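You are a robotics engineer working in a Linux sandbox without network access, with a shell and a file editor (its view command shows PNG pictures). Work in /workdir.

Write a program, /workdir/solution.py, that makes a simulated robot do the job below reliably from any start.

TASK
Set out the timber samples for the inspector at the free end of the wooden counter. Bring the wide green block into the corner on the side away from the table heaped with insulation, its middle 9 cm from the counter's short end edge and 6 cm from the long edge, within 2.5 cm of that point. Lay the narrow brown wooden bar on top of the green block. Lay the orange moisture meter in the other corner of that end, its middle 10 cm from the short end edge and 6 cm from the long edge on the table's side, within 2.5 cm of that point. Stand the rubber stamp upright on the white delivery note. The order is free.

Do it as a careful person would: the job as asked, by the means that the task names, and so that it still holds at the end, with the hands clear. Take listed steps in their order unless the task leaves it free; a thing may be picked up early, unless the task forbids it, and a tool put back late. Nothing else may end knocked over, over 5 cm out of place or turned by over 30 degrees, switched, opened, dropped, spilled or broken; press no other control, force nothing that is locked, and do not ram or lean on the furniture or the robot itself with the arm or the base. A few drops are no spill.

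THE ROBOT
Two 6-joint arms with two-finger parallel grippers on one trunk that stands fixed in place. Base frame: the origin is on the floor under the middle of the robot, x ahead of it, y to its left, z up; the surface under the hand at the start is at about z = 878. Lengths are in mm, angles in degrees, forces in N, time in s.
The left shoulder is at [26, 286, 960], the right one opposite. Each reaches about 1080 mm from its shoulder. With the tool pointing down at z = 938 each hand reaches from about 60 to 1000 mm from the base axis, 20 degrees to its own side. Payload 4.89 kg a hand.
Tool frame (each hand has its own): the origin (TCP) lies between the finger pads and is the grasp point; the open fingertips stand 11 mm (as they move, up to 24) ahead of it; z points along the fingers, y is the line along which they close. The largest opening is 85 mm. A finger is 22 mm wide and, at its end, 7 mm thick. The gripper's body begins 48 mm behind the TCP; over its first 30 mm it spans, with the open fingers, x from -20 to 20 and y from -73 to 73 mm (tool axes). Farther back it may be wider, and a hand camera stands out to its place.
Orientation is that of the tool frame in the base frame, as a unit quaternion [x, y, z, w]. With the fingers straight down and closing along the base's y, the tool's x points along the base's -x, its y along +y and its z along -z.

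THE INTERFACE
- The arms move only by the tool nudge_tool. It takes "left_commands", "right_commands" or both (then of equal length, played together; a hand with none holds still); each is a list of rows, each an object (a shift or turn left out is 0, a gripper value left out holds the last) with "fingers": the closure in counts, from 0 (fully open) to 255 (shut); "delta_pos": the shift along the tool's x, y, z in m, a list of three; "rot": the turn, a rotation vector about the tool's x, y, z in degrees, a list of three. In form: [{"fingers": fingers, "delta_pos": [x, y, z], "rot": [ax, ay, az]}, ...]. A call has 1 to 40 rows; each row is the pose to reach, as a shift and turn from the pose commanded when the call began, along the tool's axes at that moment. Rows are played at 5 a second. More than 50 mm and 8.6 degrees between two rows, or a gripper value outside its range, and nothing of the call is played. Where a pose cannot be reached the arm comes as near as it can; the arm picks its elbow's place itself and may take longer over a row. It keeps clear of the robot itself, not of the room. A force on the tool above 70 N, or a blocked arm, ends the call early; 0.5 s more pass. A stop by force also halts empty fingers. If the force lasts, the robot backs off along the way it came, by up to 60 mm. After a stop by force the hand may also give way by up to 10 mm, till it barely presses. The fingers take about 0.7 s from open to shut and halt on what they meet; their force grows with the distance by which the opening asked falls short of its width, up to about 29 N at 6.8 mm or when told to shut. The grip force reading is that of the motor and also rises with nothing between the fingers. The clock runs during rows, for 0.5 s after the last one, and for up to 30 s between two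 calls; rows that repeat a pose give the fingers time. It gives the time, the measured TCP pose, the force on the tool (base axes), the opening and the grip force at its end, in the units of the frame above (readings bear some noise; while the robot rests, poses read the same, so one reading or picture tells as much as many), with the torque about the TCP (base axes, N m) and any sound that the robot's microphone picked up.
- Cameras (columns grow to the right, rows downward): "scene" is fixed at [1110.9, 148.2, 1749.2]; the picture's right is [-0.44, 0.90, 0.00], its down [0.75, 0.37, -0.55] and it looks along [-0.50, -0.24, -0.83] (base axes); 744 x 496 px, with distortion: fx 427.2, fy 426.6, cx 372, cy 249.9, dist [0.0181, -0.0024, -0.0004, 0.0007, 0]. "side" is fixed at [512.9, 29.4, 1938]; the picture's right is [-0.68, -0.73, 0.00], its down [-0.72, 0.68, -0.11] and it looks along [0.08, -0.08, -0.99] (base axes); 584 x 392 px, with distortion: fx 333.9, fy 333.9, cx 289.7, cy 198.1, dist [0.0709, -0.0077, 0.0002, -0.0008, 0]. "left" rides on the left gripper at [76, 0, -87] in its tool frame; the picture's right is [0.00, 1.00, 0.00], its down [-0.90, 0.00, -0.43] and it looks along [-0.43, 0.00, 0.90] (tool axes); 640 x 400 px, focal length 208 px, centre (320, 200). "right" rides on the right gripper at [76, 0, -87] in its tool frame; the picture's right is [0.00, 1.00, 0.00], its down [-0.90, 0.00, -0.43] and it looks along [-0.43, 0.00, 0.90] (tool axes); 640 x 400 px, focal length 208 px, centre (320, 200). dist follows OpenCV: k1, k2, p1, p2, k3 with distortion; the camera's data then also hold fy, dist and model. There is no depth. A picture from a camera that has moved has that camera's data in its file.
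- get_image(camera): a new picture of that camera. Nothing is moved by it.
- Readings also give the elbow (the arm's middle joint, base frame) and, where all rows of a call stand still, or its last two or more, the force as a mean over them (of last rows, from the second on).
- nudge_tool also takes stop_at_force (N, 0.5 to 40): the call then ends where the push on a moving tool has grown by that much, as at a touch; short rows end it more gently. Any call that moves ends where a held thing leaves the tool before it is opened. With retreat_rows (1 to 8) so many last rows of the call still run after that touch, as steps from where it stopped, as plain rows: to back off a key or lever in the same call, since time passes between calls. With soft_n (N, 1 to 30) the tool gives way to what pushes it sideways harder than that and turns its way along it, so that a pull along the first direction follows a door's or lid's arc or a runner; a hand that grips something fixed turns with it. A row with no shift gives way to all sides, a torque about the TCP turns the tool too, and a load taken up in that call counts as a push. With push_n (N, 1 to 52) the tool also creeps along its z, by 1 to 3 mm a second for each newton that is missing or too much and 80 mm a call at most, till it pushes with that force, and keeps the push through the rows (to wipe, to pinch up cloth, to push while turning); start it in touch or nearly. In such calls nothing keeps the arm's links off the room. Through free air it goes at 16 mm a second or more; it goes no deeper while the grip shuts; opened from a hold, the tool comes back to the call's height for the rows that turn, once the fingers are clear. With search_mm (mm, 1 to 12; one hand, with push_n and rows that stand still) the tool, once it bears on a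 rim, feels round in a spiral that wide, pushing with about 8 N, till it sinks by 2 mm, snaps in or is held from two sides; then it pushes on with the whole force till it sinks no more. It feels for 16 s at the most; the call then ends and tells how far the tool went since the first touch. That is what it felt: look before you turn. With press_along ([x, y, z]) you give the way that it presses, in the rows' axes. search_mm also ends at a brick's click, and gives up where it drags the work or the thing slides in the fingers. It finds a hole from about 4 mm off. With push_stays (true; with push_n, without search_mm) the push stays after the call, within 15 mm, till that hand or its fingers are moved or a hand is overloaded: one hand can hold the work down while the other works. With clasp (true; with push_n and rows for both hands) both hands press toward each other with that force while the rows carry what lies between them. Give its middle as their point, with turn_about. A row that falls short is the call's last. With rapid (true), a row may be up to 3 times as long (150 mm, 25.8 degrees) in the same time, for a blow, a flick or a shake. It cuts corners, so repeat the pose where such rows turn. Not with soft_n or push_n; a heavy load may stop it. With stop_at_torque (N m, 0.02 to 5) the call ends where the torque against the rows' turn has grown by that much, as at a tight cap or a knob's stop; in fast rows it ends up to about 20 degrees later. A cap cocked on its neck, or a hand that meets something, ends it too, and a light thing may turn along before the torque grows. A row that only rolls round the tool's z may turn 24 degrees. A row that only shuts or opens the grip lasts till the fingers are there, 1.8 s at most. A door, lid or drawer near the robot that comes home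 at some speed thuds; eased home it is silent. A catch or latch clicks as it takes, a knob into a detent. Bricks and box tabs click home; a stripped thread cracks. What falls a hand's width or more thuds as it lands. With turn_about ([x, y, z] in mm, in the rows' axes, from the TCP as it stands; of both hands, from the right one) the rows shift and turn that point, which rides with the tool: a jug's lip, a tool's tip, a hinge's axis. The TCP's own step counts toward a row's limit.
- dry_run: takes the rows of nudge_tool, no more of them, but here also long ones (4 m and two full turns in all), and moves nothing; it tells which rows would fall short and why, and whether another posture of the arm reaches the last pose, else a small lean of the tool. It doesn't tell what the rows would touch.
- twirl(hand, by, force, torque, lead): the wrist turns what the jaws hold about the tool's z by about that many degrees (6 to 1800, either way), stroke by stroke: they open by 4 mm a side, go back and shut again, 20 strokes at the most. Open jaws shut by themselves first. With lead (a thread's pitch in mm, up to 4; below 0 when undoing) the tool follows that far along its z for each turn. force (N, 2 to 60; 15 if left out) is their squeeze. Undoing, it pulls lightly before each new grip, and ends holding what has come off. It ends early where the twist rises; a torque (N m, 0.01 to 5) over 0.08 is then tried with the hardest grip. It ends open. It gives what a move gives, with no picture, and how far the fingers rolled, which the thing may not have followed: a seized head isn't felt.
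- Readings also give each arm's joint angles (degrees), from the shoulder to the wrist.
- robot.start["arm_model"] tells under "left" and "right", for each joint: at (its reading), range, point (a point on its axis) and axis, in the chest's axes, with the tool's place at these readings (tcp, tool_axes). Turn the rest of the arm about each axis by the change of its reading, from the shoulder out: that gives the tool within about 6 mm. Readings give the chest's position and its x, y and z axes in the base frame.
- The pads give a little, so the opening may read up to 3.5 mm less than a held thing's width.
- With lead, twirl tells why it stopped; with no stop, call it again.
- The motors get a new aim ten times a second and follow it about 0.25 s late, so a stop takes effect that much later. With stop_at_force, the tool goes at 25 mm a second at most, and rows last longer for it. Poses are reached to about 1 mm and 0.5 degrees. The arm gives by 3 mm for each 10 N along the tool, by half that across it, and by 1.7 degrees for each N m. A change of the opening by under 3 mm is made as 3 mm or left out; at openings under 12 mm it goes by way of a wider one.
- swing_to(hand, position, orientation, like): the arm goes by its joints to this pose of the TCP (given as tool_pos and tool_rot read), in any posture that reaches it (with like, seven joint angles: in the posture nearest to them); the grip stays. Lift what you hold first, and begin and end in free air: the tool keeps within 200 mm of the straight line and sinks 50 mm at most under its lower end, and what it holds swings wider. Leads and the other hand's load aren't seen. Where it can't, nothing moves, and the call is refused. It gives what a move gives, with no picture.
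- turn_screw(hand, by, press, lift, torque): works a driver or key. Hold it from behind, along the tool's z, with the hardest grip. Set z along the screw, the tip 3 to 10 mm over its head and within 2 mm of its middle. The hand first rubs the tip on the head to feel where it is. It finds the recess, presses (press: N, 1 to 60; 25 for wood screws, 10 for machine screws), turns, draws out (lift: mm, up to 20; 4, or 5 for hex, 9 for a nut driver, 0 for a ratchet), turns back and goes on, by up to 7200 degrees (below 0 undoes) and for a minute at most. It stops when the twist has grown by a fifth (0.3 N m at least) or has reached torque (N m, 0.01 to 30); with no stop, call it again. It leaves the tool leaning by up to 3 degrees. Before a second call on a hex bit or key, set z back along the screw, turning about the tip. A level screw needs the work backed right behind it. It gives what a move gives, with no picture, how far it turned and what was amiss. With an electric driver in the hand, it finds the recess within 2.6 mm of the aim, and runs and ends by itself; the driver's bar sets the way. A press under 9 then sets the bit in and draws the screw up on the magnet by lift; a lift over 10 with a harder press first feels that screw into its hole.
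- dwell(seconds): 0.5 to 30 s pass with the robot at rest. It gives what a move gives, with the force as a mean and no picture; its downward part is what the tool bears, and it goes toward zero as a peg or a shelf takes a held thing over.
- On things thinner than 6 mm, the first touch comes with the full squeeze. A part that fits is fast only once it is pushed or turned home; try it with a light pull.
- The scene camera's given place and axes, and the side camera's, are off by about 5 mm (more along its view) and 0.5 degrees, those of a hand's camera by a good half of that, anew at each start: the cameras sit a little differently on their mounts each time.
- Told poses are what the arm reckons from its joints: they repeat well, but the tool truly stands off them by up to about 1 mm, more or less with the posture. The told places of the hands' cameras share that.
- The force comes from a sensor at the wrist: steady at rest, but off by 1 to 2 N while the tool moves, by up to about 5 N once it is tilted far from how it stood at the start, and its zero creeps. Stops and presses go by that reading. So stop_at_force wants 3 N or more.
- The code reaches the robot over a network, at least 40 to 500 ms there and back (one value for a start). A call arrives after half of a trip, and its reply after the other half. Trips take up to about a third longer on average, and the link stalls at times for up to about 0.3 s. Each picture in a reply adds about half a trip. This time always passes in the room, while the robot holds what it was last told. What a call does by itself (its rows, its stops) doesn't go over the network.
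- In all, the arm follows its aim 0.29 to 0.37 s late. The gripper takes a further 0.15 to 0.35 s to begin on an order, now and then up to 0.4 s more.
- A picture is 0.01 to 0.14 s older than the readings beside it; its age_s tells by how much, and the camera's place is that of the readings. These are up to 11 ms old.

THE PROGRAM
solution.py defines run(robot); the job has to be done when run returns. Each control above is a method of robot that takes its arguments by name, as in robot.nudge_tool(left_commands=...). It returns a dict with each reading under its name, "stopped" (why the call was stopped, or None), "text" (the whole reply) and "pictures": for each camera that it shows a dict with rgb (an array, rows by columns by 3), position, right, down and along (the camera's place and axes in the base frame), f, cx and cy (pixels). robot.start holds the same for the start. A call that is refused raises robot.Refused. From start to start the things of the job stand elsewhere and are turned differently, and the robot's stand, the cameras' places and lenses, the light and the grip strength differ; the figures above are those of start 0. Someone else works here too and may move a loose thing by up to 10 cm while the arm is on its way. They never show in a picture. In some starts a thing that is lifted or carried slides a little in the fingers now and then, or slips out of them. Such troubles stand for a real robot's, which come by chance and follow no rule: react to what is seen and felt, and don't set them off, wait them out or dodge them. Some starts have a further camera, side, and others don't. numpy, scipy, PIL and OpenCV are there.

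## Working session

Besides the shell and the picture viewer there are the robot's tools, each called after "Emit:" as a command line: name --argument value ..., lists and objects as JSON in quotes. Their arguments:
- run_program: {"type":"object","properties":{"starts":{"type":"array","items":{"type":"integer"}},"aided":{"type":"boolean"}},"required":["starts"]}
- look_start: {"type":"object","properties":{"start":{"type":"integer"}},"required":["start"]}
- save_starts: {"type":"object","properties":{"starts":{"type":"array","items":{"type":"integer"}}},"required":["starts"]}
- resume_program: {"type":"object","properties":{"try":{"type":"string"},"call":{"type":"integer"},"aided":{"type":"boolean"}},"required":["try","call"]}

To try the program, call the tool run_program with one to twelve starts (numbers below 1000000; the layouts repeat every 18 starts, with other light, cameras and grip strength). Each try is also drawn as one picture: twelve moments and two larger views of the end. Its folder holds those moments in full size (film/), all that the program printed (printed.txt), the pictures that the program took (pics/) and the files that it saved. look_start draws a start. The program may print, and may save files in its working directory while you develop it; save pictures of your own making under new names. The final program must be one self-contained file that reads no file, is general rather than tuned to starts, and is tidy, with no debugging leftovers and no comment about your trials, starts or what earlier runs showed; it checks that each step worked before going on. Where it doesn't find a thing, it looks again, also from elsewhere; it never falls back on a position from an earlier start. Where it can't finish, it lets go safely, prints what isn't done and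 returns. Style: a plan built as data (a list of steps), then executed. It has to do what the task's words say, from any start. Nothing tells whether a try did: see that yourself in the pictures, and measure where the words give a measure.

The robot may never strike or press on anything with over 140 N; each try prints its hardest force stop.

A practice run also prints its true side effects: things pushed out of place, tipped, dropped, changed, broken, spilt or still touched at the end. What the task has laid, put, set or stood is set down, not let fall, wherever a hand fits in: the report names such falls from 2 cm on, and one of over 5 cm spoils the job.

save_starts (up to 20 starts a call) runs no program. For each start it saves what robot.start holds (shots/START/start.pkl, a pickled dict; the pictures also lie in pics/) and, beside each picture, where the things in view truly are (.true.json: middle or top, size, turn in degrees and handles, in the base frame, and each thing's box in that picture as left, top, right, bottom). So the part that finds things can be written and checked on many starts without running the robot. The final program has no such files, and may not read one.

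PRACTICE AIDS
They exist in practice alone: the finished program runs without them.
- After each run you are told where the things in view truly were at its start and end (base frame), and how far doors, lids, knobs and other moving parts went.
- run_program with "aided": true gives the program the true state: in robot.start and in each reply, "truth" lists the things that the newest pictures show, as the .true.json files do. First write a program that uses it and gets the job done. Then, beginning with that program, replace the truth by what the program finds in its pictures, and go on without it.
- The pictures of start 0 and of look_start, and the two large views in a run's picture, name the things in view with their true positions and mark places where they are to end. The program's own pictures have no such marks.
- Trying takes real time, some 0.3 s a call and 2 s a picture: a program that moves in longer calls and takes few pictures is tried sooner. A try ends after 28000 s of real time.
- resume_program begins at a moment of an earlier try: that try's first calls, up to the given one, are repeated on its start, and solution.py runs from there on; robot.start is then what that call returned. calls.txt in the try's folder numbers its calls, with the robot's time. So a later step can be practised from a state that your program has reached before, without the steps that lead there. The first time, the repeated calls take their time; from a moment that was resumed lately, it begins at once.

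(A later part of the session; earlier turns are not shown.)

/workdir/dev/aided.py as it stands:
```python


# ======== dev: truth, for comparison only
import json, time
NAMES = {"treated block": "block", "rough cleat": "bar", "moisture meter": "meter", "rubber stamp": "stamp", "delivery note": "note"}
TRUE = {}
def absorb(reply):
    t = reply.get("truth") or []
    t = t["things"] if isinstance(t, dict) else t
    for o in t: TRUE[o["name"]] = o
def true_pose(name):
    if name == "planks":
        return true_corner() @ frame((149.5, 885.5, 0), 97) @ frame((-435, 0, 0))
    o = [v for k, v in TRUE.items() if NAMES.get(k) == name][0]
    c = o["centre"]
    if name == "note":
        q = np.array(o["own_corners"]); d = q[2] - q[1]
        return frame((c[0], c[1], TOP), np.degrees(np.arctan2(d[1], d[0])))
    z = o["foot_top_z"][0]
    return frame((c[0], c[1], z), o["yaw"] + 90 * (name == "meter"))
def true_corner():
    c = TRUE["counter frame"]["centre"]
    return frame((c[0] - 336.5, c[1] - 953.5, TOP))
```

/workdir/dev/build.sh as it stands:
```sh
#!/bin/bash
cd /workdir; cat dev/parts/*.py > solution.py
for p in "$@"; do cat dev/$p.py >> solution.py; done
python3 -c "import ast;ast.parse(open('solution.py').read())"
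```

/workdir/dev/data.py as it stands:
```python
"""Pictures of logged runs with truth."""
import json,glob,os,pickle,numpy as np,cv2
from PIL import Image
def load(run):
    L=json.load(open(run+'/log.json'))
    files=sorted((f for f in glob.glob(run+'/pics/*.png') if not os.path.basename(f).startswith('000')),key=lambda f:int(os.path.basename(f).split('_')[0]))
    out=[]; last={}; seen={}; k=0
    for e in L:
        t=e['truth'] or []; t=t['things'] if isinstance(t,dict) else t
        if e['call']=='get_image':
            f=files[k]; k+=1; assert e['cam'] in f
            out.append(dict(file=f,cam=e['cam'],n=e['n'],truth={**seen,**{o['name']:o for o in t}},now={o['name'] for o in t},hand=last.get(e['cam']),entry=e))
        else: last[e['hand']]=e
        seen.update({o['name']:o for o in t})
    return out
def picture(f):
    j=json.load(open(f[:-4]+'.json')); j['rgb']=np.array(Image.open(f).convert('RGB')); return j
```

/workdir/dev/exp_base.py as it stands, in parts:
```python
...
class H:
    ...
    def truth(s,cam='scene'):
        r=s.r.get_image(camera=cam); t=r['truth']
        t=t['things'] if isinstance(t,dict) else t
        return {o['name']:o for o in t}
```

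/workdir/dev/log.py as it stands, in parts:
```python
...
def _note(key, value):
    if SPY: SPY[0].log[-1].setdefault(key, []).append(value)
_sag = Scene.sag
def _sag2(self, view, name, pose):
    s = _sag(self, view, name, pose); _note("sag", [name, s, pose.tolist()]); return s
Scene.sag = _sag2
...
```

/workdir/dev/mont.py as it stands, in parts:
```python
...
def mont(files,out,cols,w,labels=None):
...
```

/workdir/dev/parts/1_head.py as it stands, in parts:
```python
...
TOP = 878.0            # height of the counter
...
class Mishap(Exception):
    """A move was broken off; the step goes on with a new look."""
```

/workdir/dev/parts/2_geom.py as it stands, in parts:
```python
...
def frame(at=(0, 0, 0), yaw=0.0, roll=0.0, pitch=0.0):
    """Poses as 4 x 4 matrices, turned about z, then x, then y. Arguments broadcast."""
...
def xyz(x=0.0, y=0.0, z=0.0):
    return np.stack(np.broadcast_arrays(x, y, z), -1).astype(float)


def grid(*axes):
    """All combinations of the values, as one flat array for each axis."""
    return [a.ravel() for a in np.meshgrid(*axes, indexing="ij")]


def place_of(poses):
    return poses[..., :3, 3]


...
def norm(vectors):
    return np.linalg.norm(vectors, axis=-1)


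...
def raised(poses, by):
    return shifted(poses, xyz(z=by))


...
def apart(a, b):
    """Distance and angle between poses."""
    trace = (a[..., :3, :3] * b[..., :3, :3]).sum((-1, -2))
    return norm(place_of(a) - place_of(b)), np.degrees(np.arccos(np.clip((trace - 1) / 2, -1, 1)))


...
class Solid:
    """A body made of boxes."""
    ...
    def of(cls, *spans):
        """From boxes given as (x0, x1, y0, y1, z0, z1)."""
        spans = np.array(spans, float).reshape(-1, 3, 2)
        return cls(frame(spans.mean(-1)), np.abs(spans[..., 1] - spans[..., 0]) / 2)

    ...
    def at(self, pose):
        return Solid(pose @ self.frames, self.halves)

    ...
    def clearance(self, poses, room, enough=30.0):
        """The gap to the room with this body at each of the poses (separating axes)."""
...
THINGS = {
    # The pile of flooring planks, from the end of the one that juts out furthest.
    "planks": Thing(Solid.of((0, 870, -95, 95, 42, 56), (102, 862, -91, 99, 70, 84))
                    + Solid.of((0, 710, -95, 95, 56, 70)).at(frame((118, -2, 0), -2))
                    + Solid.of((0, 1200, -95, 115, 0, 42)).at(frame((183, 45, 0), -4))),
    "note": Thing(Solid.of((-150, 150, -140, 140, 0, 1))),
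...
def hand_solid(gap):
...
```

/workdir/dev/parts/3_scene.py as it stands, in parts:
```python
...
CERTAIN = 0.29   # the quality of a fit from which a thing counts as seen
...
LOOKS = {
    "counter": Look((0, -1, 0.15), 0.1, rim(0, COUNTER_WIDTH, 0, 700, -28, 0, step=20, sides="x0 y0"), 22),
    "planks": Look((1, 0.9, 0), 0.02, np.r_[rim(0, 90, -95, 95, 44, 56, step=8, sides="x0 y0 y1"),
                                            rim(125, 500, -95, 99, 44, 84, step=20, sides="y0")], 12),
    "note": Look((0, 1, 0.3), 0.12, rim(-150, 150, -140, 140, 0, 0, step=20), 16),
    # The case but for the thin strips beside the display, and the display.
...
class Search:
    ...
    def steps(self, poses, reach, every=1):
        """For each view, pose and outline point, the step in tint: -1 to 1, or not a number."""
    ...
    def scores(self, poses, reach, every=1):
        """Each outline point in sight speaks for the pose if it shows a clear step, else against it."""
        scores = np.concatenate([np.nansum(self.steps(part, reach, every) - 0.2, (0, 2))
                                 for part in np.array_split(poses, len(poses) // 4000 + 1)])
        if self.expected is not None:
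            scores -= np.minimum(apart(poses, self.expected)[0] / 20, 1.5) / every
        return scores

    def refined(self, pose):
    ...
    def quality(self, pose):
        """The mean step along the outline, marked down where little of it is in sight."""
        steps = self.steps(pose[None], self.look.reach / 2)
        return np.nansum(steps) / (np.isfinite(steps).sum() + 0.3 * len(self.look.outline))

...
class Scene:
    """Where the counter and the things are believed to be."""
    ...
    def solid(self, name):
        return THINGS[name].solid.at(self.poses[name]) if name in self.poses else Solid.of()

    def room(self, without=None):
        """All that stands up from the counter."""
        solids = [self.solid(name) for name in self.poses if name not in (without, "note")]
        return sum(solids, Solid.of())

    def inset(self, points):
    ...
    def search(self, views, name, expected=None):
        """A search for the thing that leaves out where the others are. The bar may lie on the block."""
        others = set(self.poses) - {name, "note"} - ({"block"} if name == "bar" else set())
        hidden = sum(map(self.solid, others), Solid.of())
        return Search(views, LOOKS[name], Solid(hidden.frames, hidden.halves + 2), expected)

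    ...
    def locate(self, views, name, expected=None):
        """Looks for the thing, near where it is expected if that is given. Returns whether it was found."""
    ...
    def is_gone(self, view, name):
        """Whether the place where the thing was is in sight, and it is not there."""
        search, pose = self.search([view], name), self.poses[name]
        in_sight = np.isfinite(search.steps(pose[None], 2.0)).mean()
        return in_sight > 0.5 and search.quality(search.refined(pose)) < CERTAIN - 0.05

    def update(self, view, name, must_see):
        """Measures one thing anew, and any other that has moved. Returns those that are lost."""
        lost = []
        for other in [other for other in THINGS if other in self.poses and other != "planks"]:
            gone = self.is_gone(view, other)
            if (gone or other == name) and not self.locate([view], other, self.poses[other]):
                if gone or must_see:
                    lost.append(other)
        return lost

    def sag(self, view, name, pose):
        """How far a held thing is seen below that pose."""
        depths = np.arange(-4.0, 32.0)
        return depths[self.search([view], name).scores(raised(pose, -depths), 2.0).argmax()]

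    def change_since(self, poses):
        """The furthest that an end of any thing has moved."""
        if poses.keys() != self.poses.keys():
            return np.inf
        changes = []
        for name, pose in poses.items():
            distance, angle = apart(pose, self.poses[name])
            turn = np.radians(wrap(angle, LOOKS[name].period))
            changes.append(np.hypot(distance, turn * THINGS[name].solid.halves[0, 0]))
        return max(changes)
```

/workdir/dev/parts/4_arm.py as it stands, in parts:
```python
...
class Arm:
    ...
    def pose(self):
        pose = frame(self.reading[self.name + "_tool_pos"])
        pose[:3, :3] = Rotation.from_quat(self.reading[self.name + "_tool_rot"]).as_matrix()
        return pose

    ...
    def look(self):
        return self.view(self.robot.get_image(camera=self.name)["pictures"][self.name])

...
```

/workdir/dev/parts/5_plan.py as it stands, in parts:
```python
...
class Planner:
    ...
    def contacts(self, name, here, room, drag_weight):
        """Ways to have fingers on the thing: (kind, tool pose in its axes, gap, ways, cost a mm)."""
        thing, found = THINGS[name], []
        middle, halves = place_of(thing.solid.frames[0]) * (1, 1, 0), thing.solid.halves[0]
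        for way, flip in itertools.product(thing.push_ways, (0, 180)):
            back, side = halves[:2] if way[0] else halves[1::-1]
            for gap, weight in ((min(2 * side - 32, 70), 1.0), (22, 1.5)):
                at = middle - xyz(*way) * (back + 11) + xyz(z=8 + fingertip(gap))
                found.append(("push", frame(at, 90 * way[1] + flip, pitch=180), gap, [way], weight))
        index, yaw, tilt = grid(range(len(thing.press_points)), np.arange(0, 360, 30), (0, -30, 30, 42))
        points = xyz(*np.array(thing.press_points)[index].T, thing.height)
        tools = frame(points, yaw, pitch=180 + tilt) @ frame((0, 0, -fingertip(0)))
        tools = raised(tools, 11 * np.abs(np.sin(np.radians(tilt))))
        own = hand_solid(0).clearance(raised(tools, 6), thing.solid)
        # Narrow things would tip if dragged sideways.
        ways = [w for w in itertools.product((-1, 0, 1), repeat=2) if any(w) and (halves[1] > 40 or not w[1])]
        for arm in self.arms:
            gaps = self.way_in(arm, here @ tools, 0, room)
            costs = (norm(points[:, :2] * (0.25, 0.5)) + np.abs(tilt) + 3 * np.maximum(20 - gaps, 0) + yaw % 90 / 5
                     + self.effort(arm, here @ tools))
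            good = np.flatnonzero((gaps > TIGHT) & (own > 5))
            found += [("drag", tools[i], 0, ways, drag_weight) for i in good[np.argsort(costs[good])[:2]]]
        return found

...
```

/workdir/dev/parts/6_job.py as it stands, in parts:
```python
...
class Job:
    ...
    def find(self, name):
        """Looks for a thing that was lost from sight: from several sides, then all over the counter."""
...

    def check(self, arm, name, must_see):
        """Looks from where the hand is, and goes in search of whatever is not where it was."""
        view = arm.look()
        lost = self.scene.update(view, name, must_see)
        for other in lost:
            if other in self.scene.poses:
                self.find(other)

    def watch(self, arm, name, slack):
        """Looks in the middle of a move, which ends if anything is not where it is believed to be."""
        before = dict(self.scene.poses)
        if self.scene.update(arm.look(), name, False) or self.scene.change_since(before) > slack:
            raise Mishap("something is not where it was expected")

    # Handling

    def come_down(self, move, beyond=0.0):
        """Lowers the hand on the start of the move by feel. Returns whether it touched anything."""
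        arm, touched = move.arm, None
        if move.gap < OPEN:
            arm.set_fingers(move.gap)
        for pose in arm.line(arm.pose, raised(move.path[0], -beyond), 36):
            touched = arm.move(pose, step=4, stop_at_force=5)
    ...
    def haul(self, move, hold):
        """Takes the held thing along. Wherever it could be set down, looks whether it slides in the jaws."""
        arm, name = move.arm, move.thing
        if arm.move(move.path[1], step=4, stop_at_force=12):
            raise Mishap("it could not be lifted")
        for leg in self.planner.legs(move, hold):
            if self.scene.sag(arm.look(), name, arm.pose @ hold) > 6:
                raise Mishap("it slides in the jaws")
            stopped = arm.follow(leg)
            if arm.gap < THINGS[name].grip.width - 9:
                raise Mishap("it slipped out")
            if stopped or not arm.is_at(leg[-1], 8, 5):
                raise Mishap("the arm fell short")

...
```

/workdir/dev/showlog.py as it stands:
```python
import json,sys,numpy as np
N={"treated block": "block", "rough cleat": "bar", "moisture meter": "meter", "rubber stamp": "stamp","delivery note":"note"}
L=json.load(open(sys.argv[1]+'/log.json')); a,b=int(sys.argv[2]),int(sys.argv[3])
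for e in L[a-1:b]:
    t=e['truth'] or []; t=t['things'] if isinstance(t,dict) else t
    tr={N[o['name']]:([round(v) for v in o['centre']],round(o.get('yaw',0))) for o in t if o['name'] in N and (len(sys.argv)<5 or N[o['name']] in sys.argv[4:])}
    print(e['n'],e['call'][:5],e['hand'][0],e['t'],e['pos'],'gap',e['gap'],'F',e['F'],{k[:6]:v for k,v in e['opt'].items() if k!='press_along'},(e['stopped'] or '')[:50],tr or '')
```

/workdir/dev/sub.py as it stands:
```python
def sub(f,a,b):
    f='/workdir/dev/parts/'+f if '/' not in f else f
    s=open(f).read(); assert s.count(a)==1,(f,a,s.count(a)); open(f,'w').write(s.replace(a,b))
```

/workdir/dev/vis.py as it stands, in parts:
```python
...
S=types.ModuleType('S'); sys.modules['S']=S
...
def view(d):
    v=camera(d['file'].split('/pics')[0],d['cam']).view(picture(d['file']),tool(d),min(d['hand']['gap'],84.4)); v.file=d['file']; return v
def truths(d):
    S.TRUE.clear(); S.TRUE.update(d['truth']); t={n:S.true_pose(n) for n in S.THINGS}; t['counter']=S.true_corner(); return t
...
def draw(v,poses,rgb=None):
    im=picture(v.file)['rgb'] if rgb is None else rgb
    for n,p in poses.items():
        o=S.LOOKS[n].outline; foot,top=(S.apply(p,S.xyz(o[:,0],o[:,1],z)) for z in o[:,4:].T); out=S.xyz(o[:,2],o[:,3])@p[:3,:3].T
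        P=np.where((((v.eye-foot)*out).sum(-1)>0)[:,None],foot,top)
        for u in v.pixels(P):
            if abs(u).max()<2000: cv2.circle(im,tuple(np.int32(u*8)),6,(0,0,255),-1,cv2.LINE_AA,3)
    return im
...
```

View /workdir/runs/007_start27/film.png

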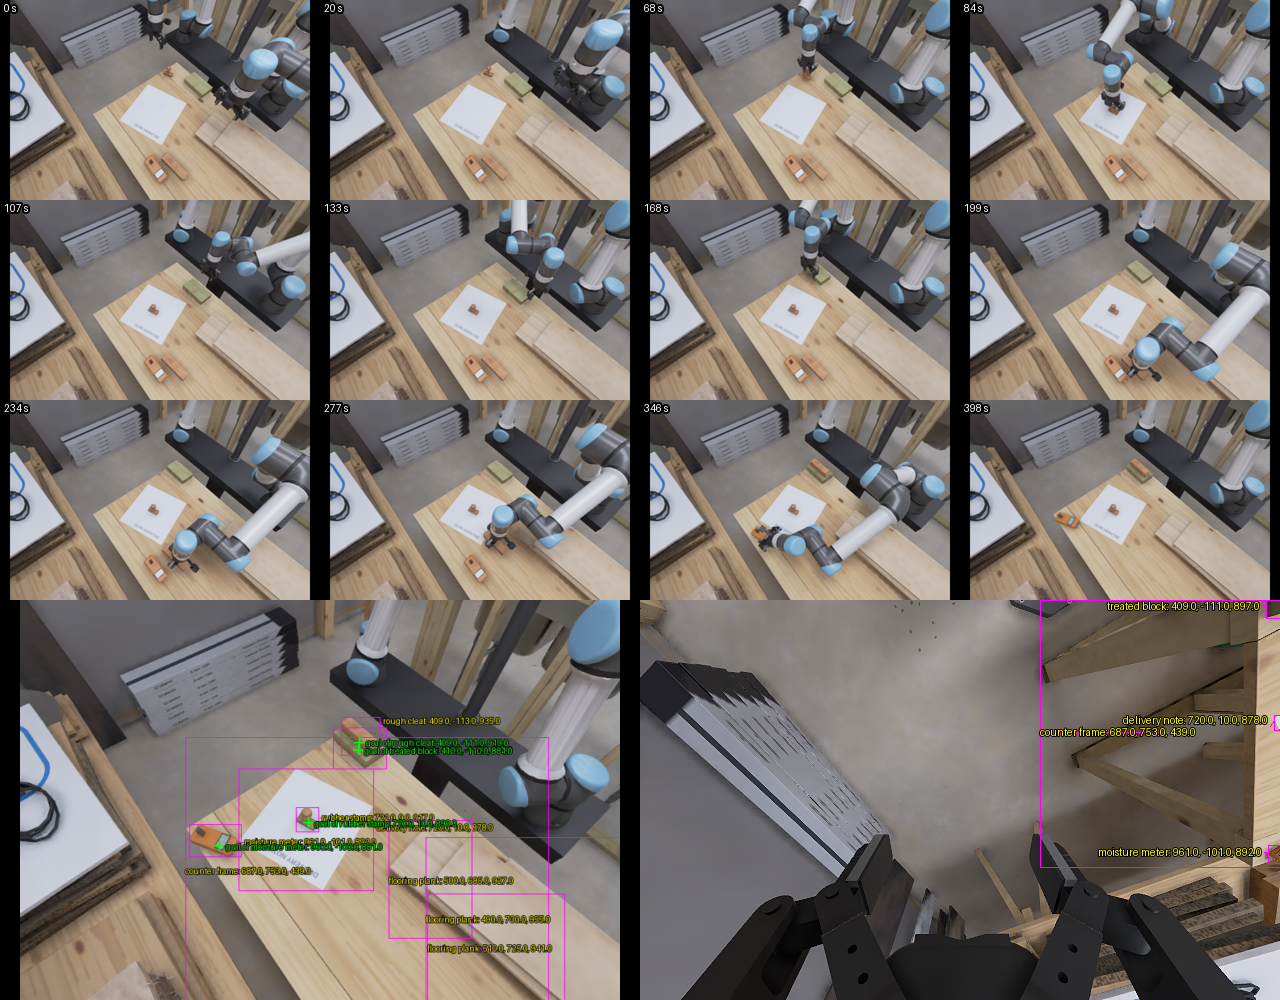

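```bash
cd /workdir; python3 dev/showlog.py runs/007_start27 48 64 block | cut -c1-190; cat > /tmp/a.py <<'E'
from vis import *
D=[d for d in load('runs/007_start27') if 48<=d['n']<=64]
mont([draw(view(d),{'block':truths(d)['block']}) for d in D],'dev/m2.png',3,560,[d['n'] for d in D])
E
dev/py /tmp/a.py
```

```text
48 nudge l 99.4 [312.1, 39.6, 994.4] gap 85.1 F [0.3, -0.1, -0.5] {}  {'block': ([389, 41, 897], -90)}
49 get_i l None None gap None F None {'camera': 'left'}  {'block': ([389, 41, 897], -90)}
50 nudge l 101.9 [312.8, 39.7, 994.9] gap 70.3 F [0.1, 0.2, 0.0] {}  {'block': ([389, 41, 897], -90)}
51 nudge l 104.3 [312.8, 39.6, 963.8] gap 70.3 F [0.1, -0.2, -0.1] {'stop_a': 5}  {'block': ([389, 41, 897], -90)}
52 get_i l None None gap None F None {'camera': 'left'}  {'block': ([389, 41, 897], -90)}
53 nudge l 107.1 [312.5, 40.1, 933.2] gap 70.3 F [-0.2, -0.4, -0.1] {'stop_a': 5}  {'block': ([430, 72, 897], -90)}
54 get_i l None None gap None F None {'camera': 'left'}  {'block': ([430, 72, 897], -90)}
55 nudge l 109.9 [312.6, 39.8, 902.9] gap 70.3 F [0.1, -0.6, 0.1] {'stop_a': 5}  {'block': ([430, 72, 897], -90)}
56 get_i l None None gap None F None {'camera': 'left'}  {'block': ([430, 72, 897], -90)}
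57 nudge l 112.7 [352.8, 40.0, 903.5] gap 70.3 F [0.2, -0.3, -0.6] {'stop_a': 14}  {'block': ([430, 72, 897], -90)}
58 get_i l None None gap None F None {'camera': 'left'}  {'block': ([430, 72, 897], -90)}
59 nudge l 114.1 [346.3, 39.9, 903.1] gap 70.3 F [0.1, -0.2, -0.2] {}  {'block': ([430, 72, 897], -90)}
60 nudge l 116.3 [346.0, 40.2, 994.8] gap 70.3 F [0.2, -0.2, -1.3] {}  {'block': ([430, 72, 897], -90)}
61 nudge l 118.3 [345.9, 40.2, 994.8] gap 85.1 F [0.3, -0.4, -1.4] {}  {'block': ([430, 72, 897], -90)}
62 get_i l None None gap None F None {'camera': 'left'}  {'block': ([430, 72, 897], -90)}
63 nudge l 124.5 [388.7, 679.4, 1182.3] gap 85.1 F [0.0, -0.6, -0.9] {}  {'block': ([430, 72, 897], -90)}
64 nudge r 130.6 [432.1, 183.5, 996.5] gap 85.1 F [-0.2, -0.5, -0.5] {}  {'block': ([430, 72, 897], -90)}
```

View /workdir/dev/m2.png

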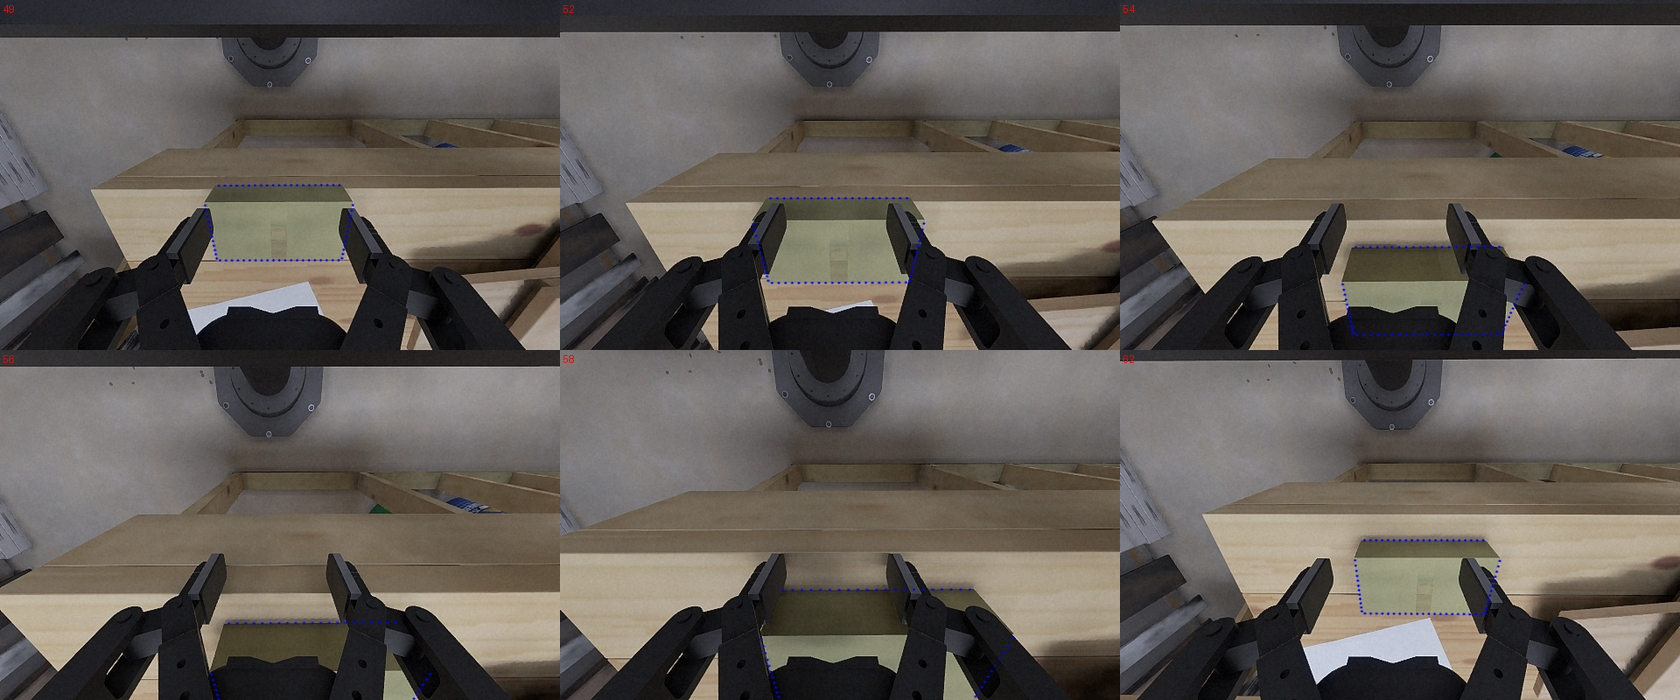

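```bash
cd /workdir; cat > dev/t_gone.py <<'E'
from vis import *
from multiprocessing import Pool
import pickle
def one(run):
  out=[]; rng=np.random.default_rng(0)
  for d in load(run):
    try: t=truths(d)
    except (IndexError,KeyError): continue
    if d['entry'].get('sag') or (20<d['hand']['gap']<64 and '007' not in run and d['hand']['pos'][2]<1000): continue
    v=view(d); sc=S.Scene(); sc.corner=t['counter']; sc.poses={k:t[k] for k in S.THINGS}
    for n in('note','meter','block','bar','stamp'):
      if not any(S.NAMES.get(k)==n for k in d['now']): continue
      s=sc.search([v],n); r=[]
      a=rng.uniform(0,6.28)
      for p in (t[n]@S.frame(S.xyz(*rng.uniform(-2,2,2))),t[n]@S.frame(rng.uniform(50,100)*S.xyz(np.cos(a),np.sin(a)))):
        sight=np.isfinite(s.steps(p[None],2.)).mean(); q=s.refined(p); st=s.steps(q[None],s.look.reach/2)
        r+=[sight,np.nansum(st)/max(np.isfinite(st).sum(),1),S.apart(p,q)[0]]
      out.append((n,d['file'],S.norm(v.eye-S.place_of(t[n])),*r))
  return out
if __name__=='__main__':
  R=sum(Pool(2).map(one,sorted(glob.glob('runs/00[567]_*'))),[]); pickle.dump(R,open('/tmp/gone.pkl','wb'))
  for n in('note','meter','block','bar','stamp'):
    r=np.array([a[2:] for a in R if a[0]==n])
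    for lo,hi in((.1,.2),(.2,.35),(.35,.5),(.5,1.1)):
      a=r[(r[:,1]>lo)&(r[:,1]<=hi)]; b=r[(r[:,4]>lo)&(r[:,4]<=hi)]
      if len(a) and len(b): print(n,lo,len(a),'true',np.percentile(a[:,2],[0,2,10,50]),'moved',len(b),np.percentile(b[:,5],[50,80,95]))
  for a in sorted([a for a in R if a[3]>.2],key=lambda a:a[4])[:14]: print(a[:2],np.array(a[2:6]))
E
time dev/py dev/t_gone.py
```

```text
note 0.1 83 true [0.11 0.22 0.55 0.66] moved 72 [0.26 0.55 0.67]
note 0.2 143 true [0.34 0.5  0.6  0.68] moved 142 [0.36 0.65 0.71]
note 0.35 101 true [0.55 0.56 0.62 0.67] moved 122 [0.34 0.61 0.7 ]
note 0.5 180 true [0.5  0.51 0.59 0.67] moved 152 [0.34 0.65 0.7 ]
meter 0.1 12 true [0.66 0.66 0.67 0.71] moved 36 [0.14 0.44 0.79]
meter 0.2 25 true [0.57 0.6  0.65 0.71] moved 28 [0.23 0.38 0.58]
meter 0.35 21 true [0.55 0.59 0.66 0.7 ] moved 21 [0.19 0.26 0.43]
meter 0.5 203 true [0.38 0.57 0.62 0.69] moved 186 [0.11 0.18 0.29]
block 0.1 14 true [0.4  0.42 0.48 0.68] moved 15 [0.08 0.21 0.27]
block 0.2 22 true [0.62 0.62 0.65 0.68] moved 58 [0.07 0.15 0.37]
block 0.35 37 true [0.54 0.57 0.62 0.7 ] moved 69 [0.06 0.18 0.41]
block 0.5 301 true [0.53 0.56 0.62 0.67] moved 241 [0.08 0.22 0.37]
bar 0.1 10 true [0.56 0.57 0.64 0.67] moved 16 [0.07 0.31 0.65]
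bar 0.2 22 true [0.32 0.32 0.36 0.59] moved 32 [0.17 0.34 0.48]
bar 0.35 28 true [0.4  0.43 0.47 0.56] moved 33 [0.11 0.33 0.45]
bar 0.5 203 true [0.27 0.39 0.48 0.58] moved 184 [0.12 0.24 0.37]
stamp 0.1 21 true [0.56 0.61 0.7  0.78] moved 20 [0.   0.05 0.52]
stamp 0.2 17 true [0.62 0.63 0.64 0.75] moved 16 [0.06 0.17 0.45]
stamp 0.35 16 true [0.6  0.61 0.64 0.66] moved 19 [0.03 0.11 0.24]
stamp 0.5 212 true [0.42 0.45 0.49 0.59] moved 201 [0.05 0.15 0.25]
('bar', 'runs/005_start1/pics/085_right.png') [289.75   0.53   0.27   1.35]
('bar', 'runs/005_start3/pics/034_left.png') [369.11   0.2    0.32  13.44]
('bar', 'runs/006_start27/pics/056_left.png') [315.57   0.2    0.33  16.21]
('note', 'runs/006_start32/pics/052_left.png') [440.83   0.23   0.34   7.75]
('bar', 'runs/006_start32/pics/013_left.png') [405.     1.     0.34   0.76]
('note', 'runs/007_start25/pics/099_right.png') [345.33   0.21   0.35  45.11]
('bar', 'runs/007_start25/pics/006_right.png') [563.43   1.     0.35   1.84]
('bar', 'runs/006_start30/pics/011_left.png') [498.36   0.3    0.36   5.76]
('bar', 'runs/006_start25/pics/003_right.png') [563.29   1.     0.36   3.13]
('bar', 'runs/005_start1/pics/010_left.png') [466.56   0.33   0.38   1.73]
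('meter', 'runs/007_start25/pics/199_right.png') [134.57   0.79   0.38   1.47]
('bar', 'runs/006_start32/pics/004_right.png') [550.61   1.     0.39   0.92]
('bar', 'runs/006_start25/pics/012_left.png') [421.61   1.     0.39   3.33]
('bar', 'runs/007_start25/pics/015_left.png') [420.28   1.     0.39   2.52]
real	0m33.265s
user	0m58.988s
sys	0m1.289s
```

```bash
cd /workdir; cat > dev/t_sag.py <<'E'
from vis import *
items=[]
for run in sorted(sum((glob.glob(a) for a in sys.argv[1:]),[])):
  for d in load(run):
    for n,s,p in d['entry'].get('sag',[]):
      t=truths(d); p=np.array(p); c=[o for k,o in d['truth'].items() if S.NAMES.get(k)==n][0]
      sc=S.Scene(); sc.corner=t['counter']; sc.poses={k:t[k] for k in S.THINGS}
      items.append((n,sc.search([view(d)],n),p,p[2,3]+{'bar':19,'meter':14,'stamp':39}[n]-c['centre'][2],d))
def z(reach):
  def f(s,p): D=np.arange(-4.,32); return D[s.scores(S.raised(p,-D),reach).argmax()]
  return f
def xz(reach,w=3):
  def f(s,p):
    x,y,D=S.grid(np.arange(-w,w+.1,1),(-1,0,1),np.arange(-4.,32)); return D[s.scores(S.raised(p@S.frame(S.xyz(x,y)),-D),reach).argmax()]
  return f
for name,f in (('z2',z(2)),('z1',z(1)),('z.6',z(.6)),('xz1',xz(1)),('xz.6',xz(.6))):
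  print(name,*[f"{n} {np.percentile([f(s,p)-t for k,s,p,t,_ in items if k==n],[0,5,50,95,100])}" for n in('stamp','bar','meter')])
E
dev/py dev/t_sag.py 'runs/007_*'
```

```text
z2 stamp [-0.31 -0.3   0.29  1.32  1.39] bar [-2.59 -1.95  1.16  4.29  5.1 ] meter [-0.92 -0.61  0.13  1.    1.39]
z1 stamp [-1.31 -1.3  -0.61  0.49  0.7 ] bar [-7.3  -4.12  0.25  2.34 11.01] meter [-1.5  -1.22  0.79  1.7   1.89]
z.6 stamp [-1.31 -1.31 -0.82  0.32  0.39] bar [-7.3  -4.35 -0.5   3.09 11.01] meter [-1.7  -1.5   0.86  1.75  1.89]
xz1 stamp [-2.3  -2.17 -0.3   1.16  1.29] bar [-0.59 -0.43  1.78  3.06  3.8 ] meter [0.5  0.55 1.56 2.41 2.57]
xz.6 stamp [-2.3  -1.47 -0.2   1.29  1.29] bar [-2.61 -0.43  1.78  2.88  3.21] meter [0.3  0.5  1.58 2.3  2.43]
```

```bash
cd /workdir; cat > /tmp/e.py <<'E'
from sub import sub
f='3_scene.py'
sub(f,'''        search, pose = self.search([view], name), self.poses[name]
        in_sight = np.isfinite(search.steps(pose[None], 2.0)).mean()
        return in_sight > 0.5 and search.quality(search.refined(pose)) < CERTAIN - 0.05
''','''        steps = self.search([view], name).steps(self.poses[name][None], 0.7 * LOOKS[name].reach)
        return np.isfinite(steps).mean() > 0.2 and np.nanmean(steps) < 0.27
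''')
sub(f,'''        depths = np.arange(-4.0, 32.0)
        return depths[self.search([view], name).scores(raised(pose, -depths), 2.0).argmax()]
''','''        x, y, depth = grid(range(-3, 4), (-1, 0, 1), range(-4, 32))
        return depth[self.search([view], name).scores(raised(pose @ frame(xyz(x, y)), -depth), 1.2).argmax()]
''')
sub('6_job.py','arm.pose @ hold) > 6:','arm.pose @ hold) > 7:')
sub('dev/t_gone.py','q=s.refined(p); st=s.steps(q[None],s.look.reach/2)','q=p; st=s.steps(q[None],s.look.reach*.7)')
sub('dev/log.py','[name, s, pose','[name, int(s), pose')
E
dev/py /tmp/e.py; dev/py dev/t_gone.py
```

```text
note 0.1 83 true [-0.25  0.15  0.52  0.67] moved 72 [0.04 0.24 0.58]
note 0.2 143 true [0.43 0.51 0.59 0.67] moved 142 [0.03 0.16 0.46]
note 0.35 101 true [0.55 0.57 0.61 0.67] moved 122 [0.05 0.17 0.29]
note 0.5 180 true [0.5  0.52 0.6  0.67] moved 152 [0.03 0.18 0.31]
meter 0.1 12 true [0.   0.13 0.62 0.71] moved 36 [-0.03  0.09  0.34]
meter 0.2 25 true [0.48 0.53 0.61 0.72] moved 28 [0.01 0.26 0.38]
meter 0.35 21 true [0.48 0.54 0.64 0.7 ] moved 21 [-0.01  0.07  0.13]
meter 0.5 203 true [0.36 0.52 0.61 0.68] moved 186 [-0.01  0.07  0.13]
block 0.1 14 true [0.47 0.47 0.47 0.67] moved 15 [0.01 0.09 0.15]
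block 0.2 22 true [0.55 0.58 0.64 0.68] moved 58 [0.   0.05 0.18]
block 0.35 37 true [0.54 0.55 0.63 0.7 ] moved 69 [0.02 0.07 0.33]
block 0.5 301 true [0.51 0.56 0.62 0.68] moved 241 [0.02 0.06 0.28]
bar 0.1 10 true [0.47 0.5  0.63 0.68] moved 16 [0.03 0.11 0.63]
bar 0.2 22 true [0.28 0.28 0.31 0.6 ] moved 32 [0.05 0.11 0.19]
bar 0.35 28 true [0.21 0.32 0.44 0.57] moved 33 [-0.    0.07  0.27]
bar 0.5 203 true [-0.02  0.37  0.49  0.58] moved 184 [-0.    0.08  0.2 ]
stamp 0.1 21 true [0.21 0.23 0.33 0.69] moved 20 [0.01 0.03 0.09]
stamp 0.2 17 true [-0.01  0.02  0.18  0.71] moved 16 [0.01 0.02 0.05]
stamp 0.35 16 true [0.   0.05 0.21 0.47] moved 19 [-0.01  0.02  0.08]
stamp 0.5 212 true [0.1  0.36 0.46 0.58] moved 201 [-0.01  0.02  0.08]
('bar', 'runs/005_start1/pics/085_right.png') [289.75   0.53  -0.02   0.  ]
('stamp', 'runs/007_start27/pics/235_left.png') [388.4    0.3   -0.01   0.  ]
('stamp', 'runs/006_start20/pics/096_right.png') [381.34   0.38   0.     0.  ]
('stamp', 'runs/006_start20/pics/126_left.png') [321.55   0.61   0.1    0.  ]
('stamp', 'runs/006_start29/pics/098_right.png') [386.2    0.35   0.1    0.  ]
('stamp', 'runs/006_start30/pics/098_right.png') [337.14   0.45   0.14   0.  ]
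('bar', 'runs/005_start1/pics/004_right.png') [600.25   0.47   0.21   0.  ]
('stamp', 'runs/006_start27/pics/161_right.png') [516.45   0.32   0.24   0.  ]
('bar', 'runs/005_start3/pics/034_left.png') [369.11   0.2    0.28   0.  ]
('stamp', 'runs/007_start25/pics/104_right.png') [386.08   0.5    0.28   0.  ]
('bar', 'runs/005_start1/pics/033_right.png') [402.24   0.28   0.29   0.  ]
('bar', 'runs/006_start27/pics/056_left.png') [315.57   0.2    0.3    0.  ]
('stamp', 'runs/006_start27/pics/006_right.png') [422.23   1.     0.3    0.  ]
('bar', 'runs/006_start25/pics/003_right.png') [563.29   1.     0.31   0.  ]
```

```bash
cd /workdir; cat > /tmp/e.py <<'E'
from sub import sub
f='3_scene.py'
s=open('dev/parts/'+f).read()
a=s.index('    def update('); b=s.index('    def change_since')
s=s[:a]+'''    def follow_others(self, view, name):
        """Locates anew any other loose thing nearby that has left its place."""
        for other, pose in list(self.poses.items()):
            if other not in (name, "planks") and norm(place_of(pose) - view.eye) < 330 and self.is_gone(view, other):
                self.locate([view], other, pose)

    def update(self, view, name):
        """Measures the thing anew. Returns whether it was found."""
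        self.follow_others(view, name)
        return self.locate([view], name, self.poses[name])

    def sag(self, view, name):
        """How far a held thing is seen below where it is believed to be."""
        x, y, depth = grid(range(-3, 4), (-1, 0, 1), range(-4, 32))
        poses = raised(self.poses[name] @ frame(xyz(x, y)), -depth)
        return depth[self.search([view], name).scores(poses, 1.2).argmax()]

'''+s[b:]
open('dev/parts/'+f,'w').write(s)
sub(f,'''    def room(self, without=None):
        """All that stands up from the counter."""
        solids = [self.solid(name) for name in self.poses if name not in (without, "note")]
        return sum(solids, Solid.of())
''','''    def riders(self, name):
        """What lies on the thing, and so moves with it."""
        on_block = name == "block" and "bar" in self.poses and self.poses["bar"][2, 3] > TOP + 20
        return ["bar"] if on_block else []

    def room(self, without=None):
        """All that stands up from the counter."""
        left_out = [without, "note", *self.riders(without)]
        return sum((self.solid(name) for name in self.poses if name not in left_out), Solid.of())
''')
f='6_job.py'
s=open('dev/parts/'+f).read()
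a=s.index('    def check('); b=s.index('    # Handling')
s=s[:a]+'''    def check(self, arm, name, must_see):
        """Looks from where the hand is, and goes in search of the thing if it is missing."""
        view = arm.look()
        if not self.scene.update(view, name) and (must_see or self.scene.is_gone(view, name)):
            self.find(name)

    def watch(self, arm, name, slack):
        """Looks in the middle of a move, which ends if anything is not where it is believed to be."""
        view, before = arm.look(), dict(self.scene.poses)
        lost = not self.scene.update(view, name) and self.scene.is_gone(view, name)
        if lost or self.scene.change_since(before) > slack:
            raise Mishap("something is not where it was expected")

'''+s[b:]
open('dev/parts/'+f,'w').write(s)
sub(f,'''            if self.scene.sag(arm.look(), name, arm.pose @ hold) > 7:
                raise Mishap("it slides in the jaws")
''','''            self.scene.poses[name] = arm.pose @ hold
            view, before = arm.look(), dict(self.scene.poses)
            if self.scene.sag(view, name) > 7:
                raise Mishap("it slides in the jaws")
            self.scene.follow_others(view, name)
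            if self.scene.change_since(before) > 10:
                raise Mishap("something else has moved")
''')
f='5_plan.py'
sub(f,'''        own = hand_solid(0).clearance(raised(tools, 6), thing.solid)
''','''        own = hand_solid(0).clearance(raised(tools, 6), body)
''')
sub(f,'''        thing, found = THINGS[name], []
''','''        thing, found = THINGS[name], []
        body = sum((self.scene.solid(rider).at(np.linalg.inv(self.scene.poses[name]))
                    for rider in self.scene.riders(name)), thing.solid)
''')
sub('dev/log.py','''def _sag2(self, view, name, pose):
    s = _sag(self, view, name, pose); _note("sag", [name, int(s), pose.tolist()]); return s''','''def _sag2(self, view, name):
    s = _sag(self, view, name); _note("sag", [name, int(s), self.poses[name].tolist()]); return s''')
E
dev/py /tmp/e.py; dev/build.sh log
cat > dev/judge.py <<'E'
"""Judges runs from the truth lines of their report / final truth."""
import sys,glob,os
print(os.listdir(sorted(glob.glob('/workdir/runs/007*'))[0]))
E
python3 dev/judge.py
```

```text
['film', 'calls.txt', 'solution.py', 'printed.txt', 'pics', 'log.json', 'film.png']
```

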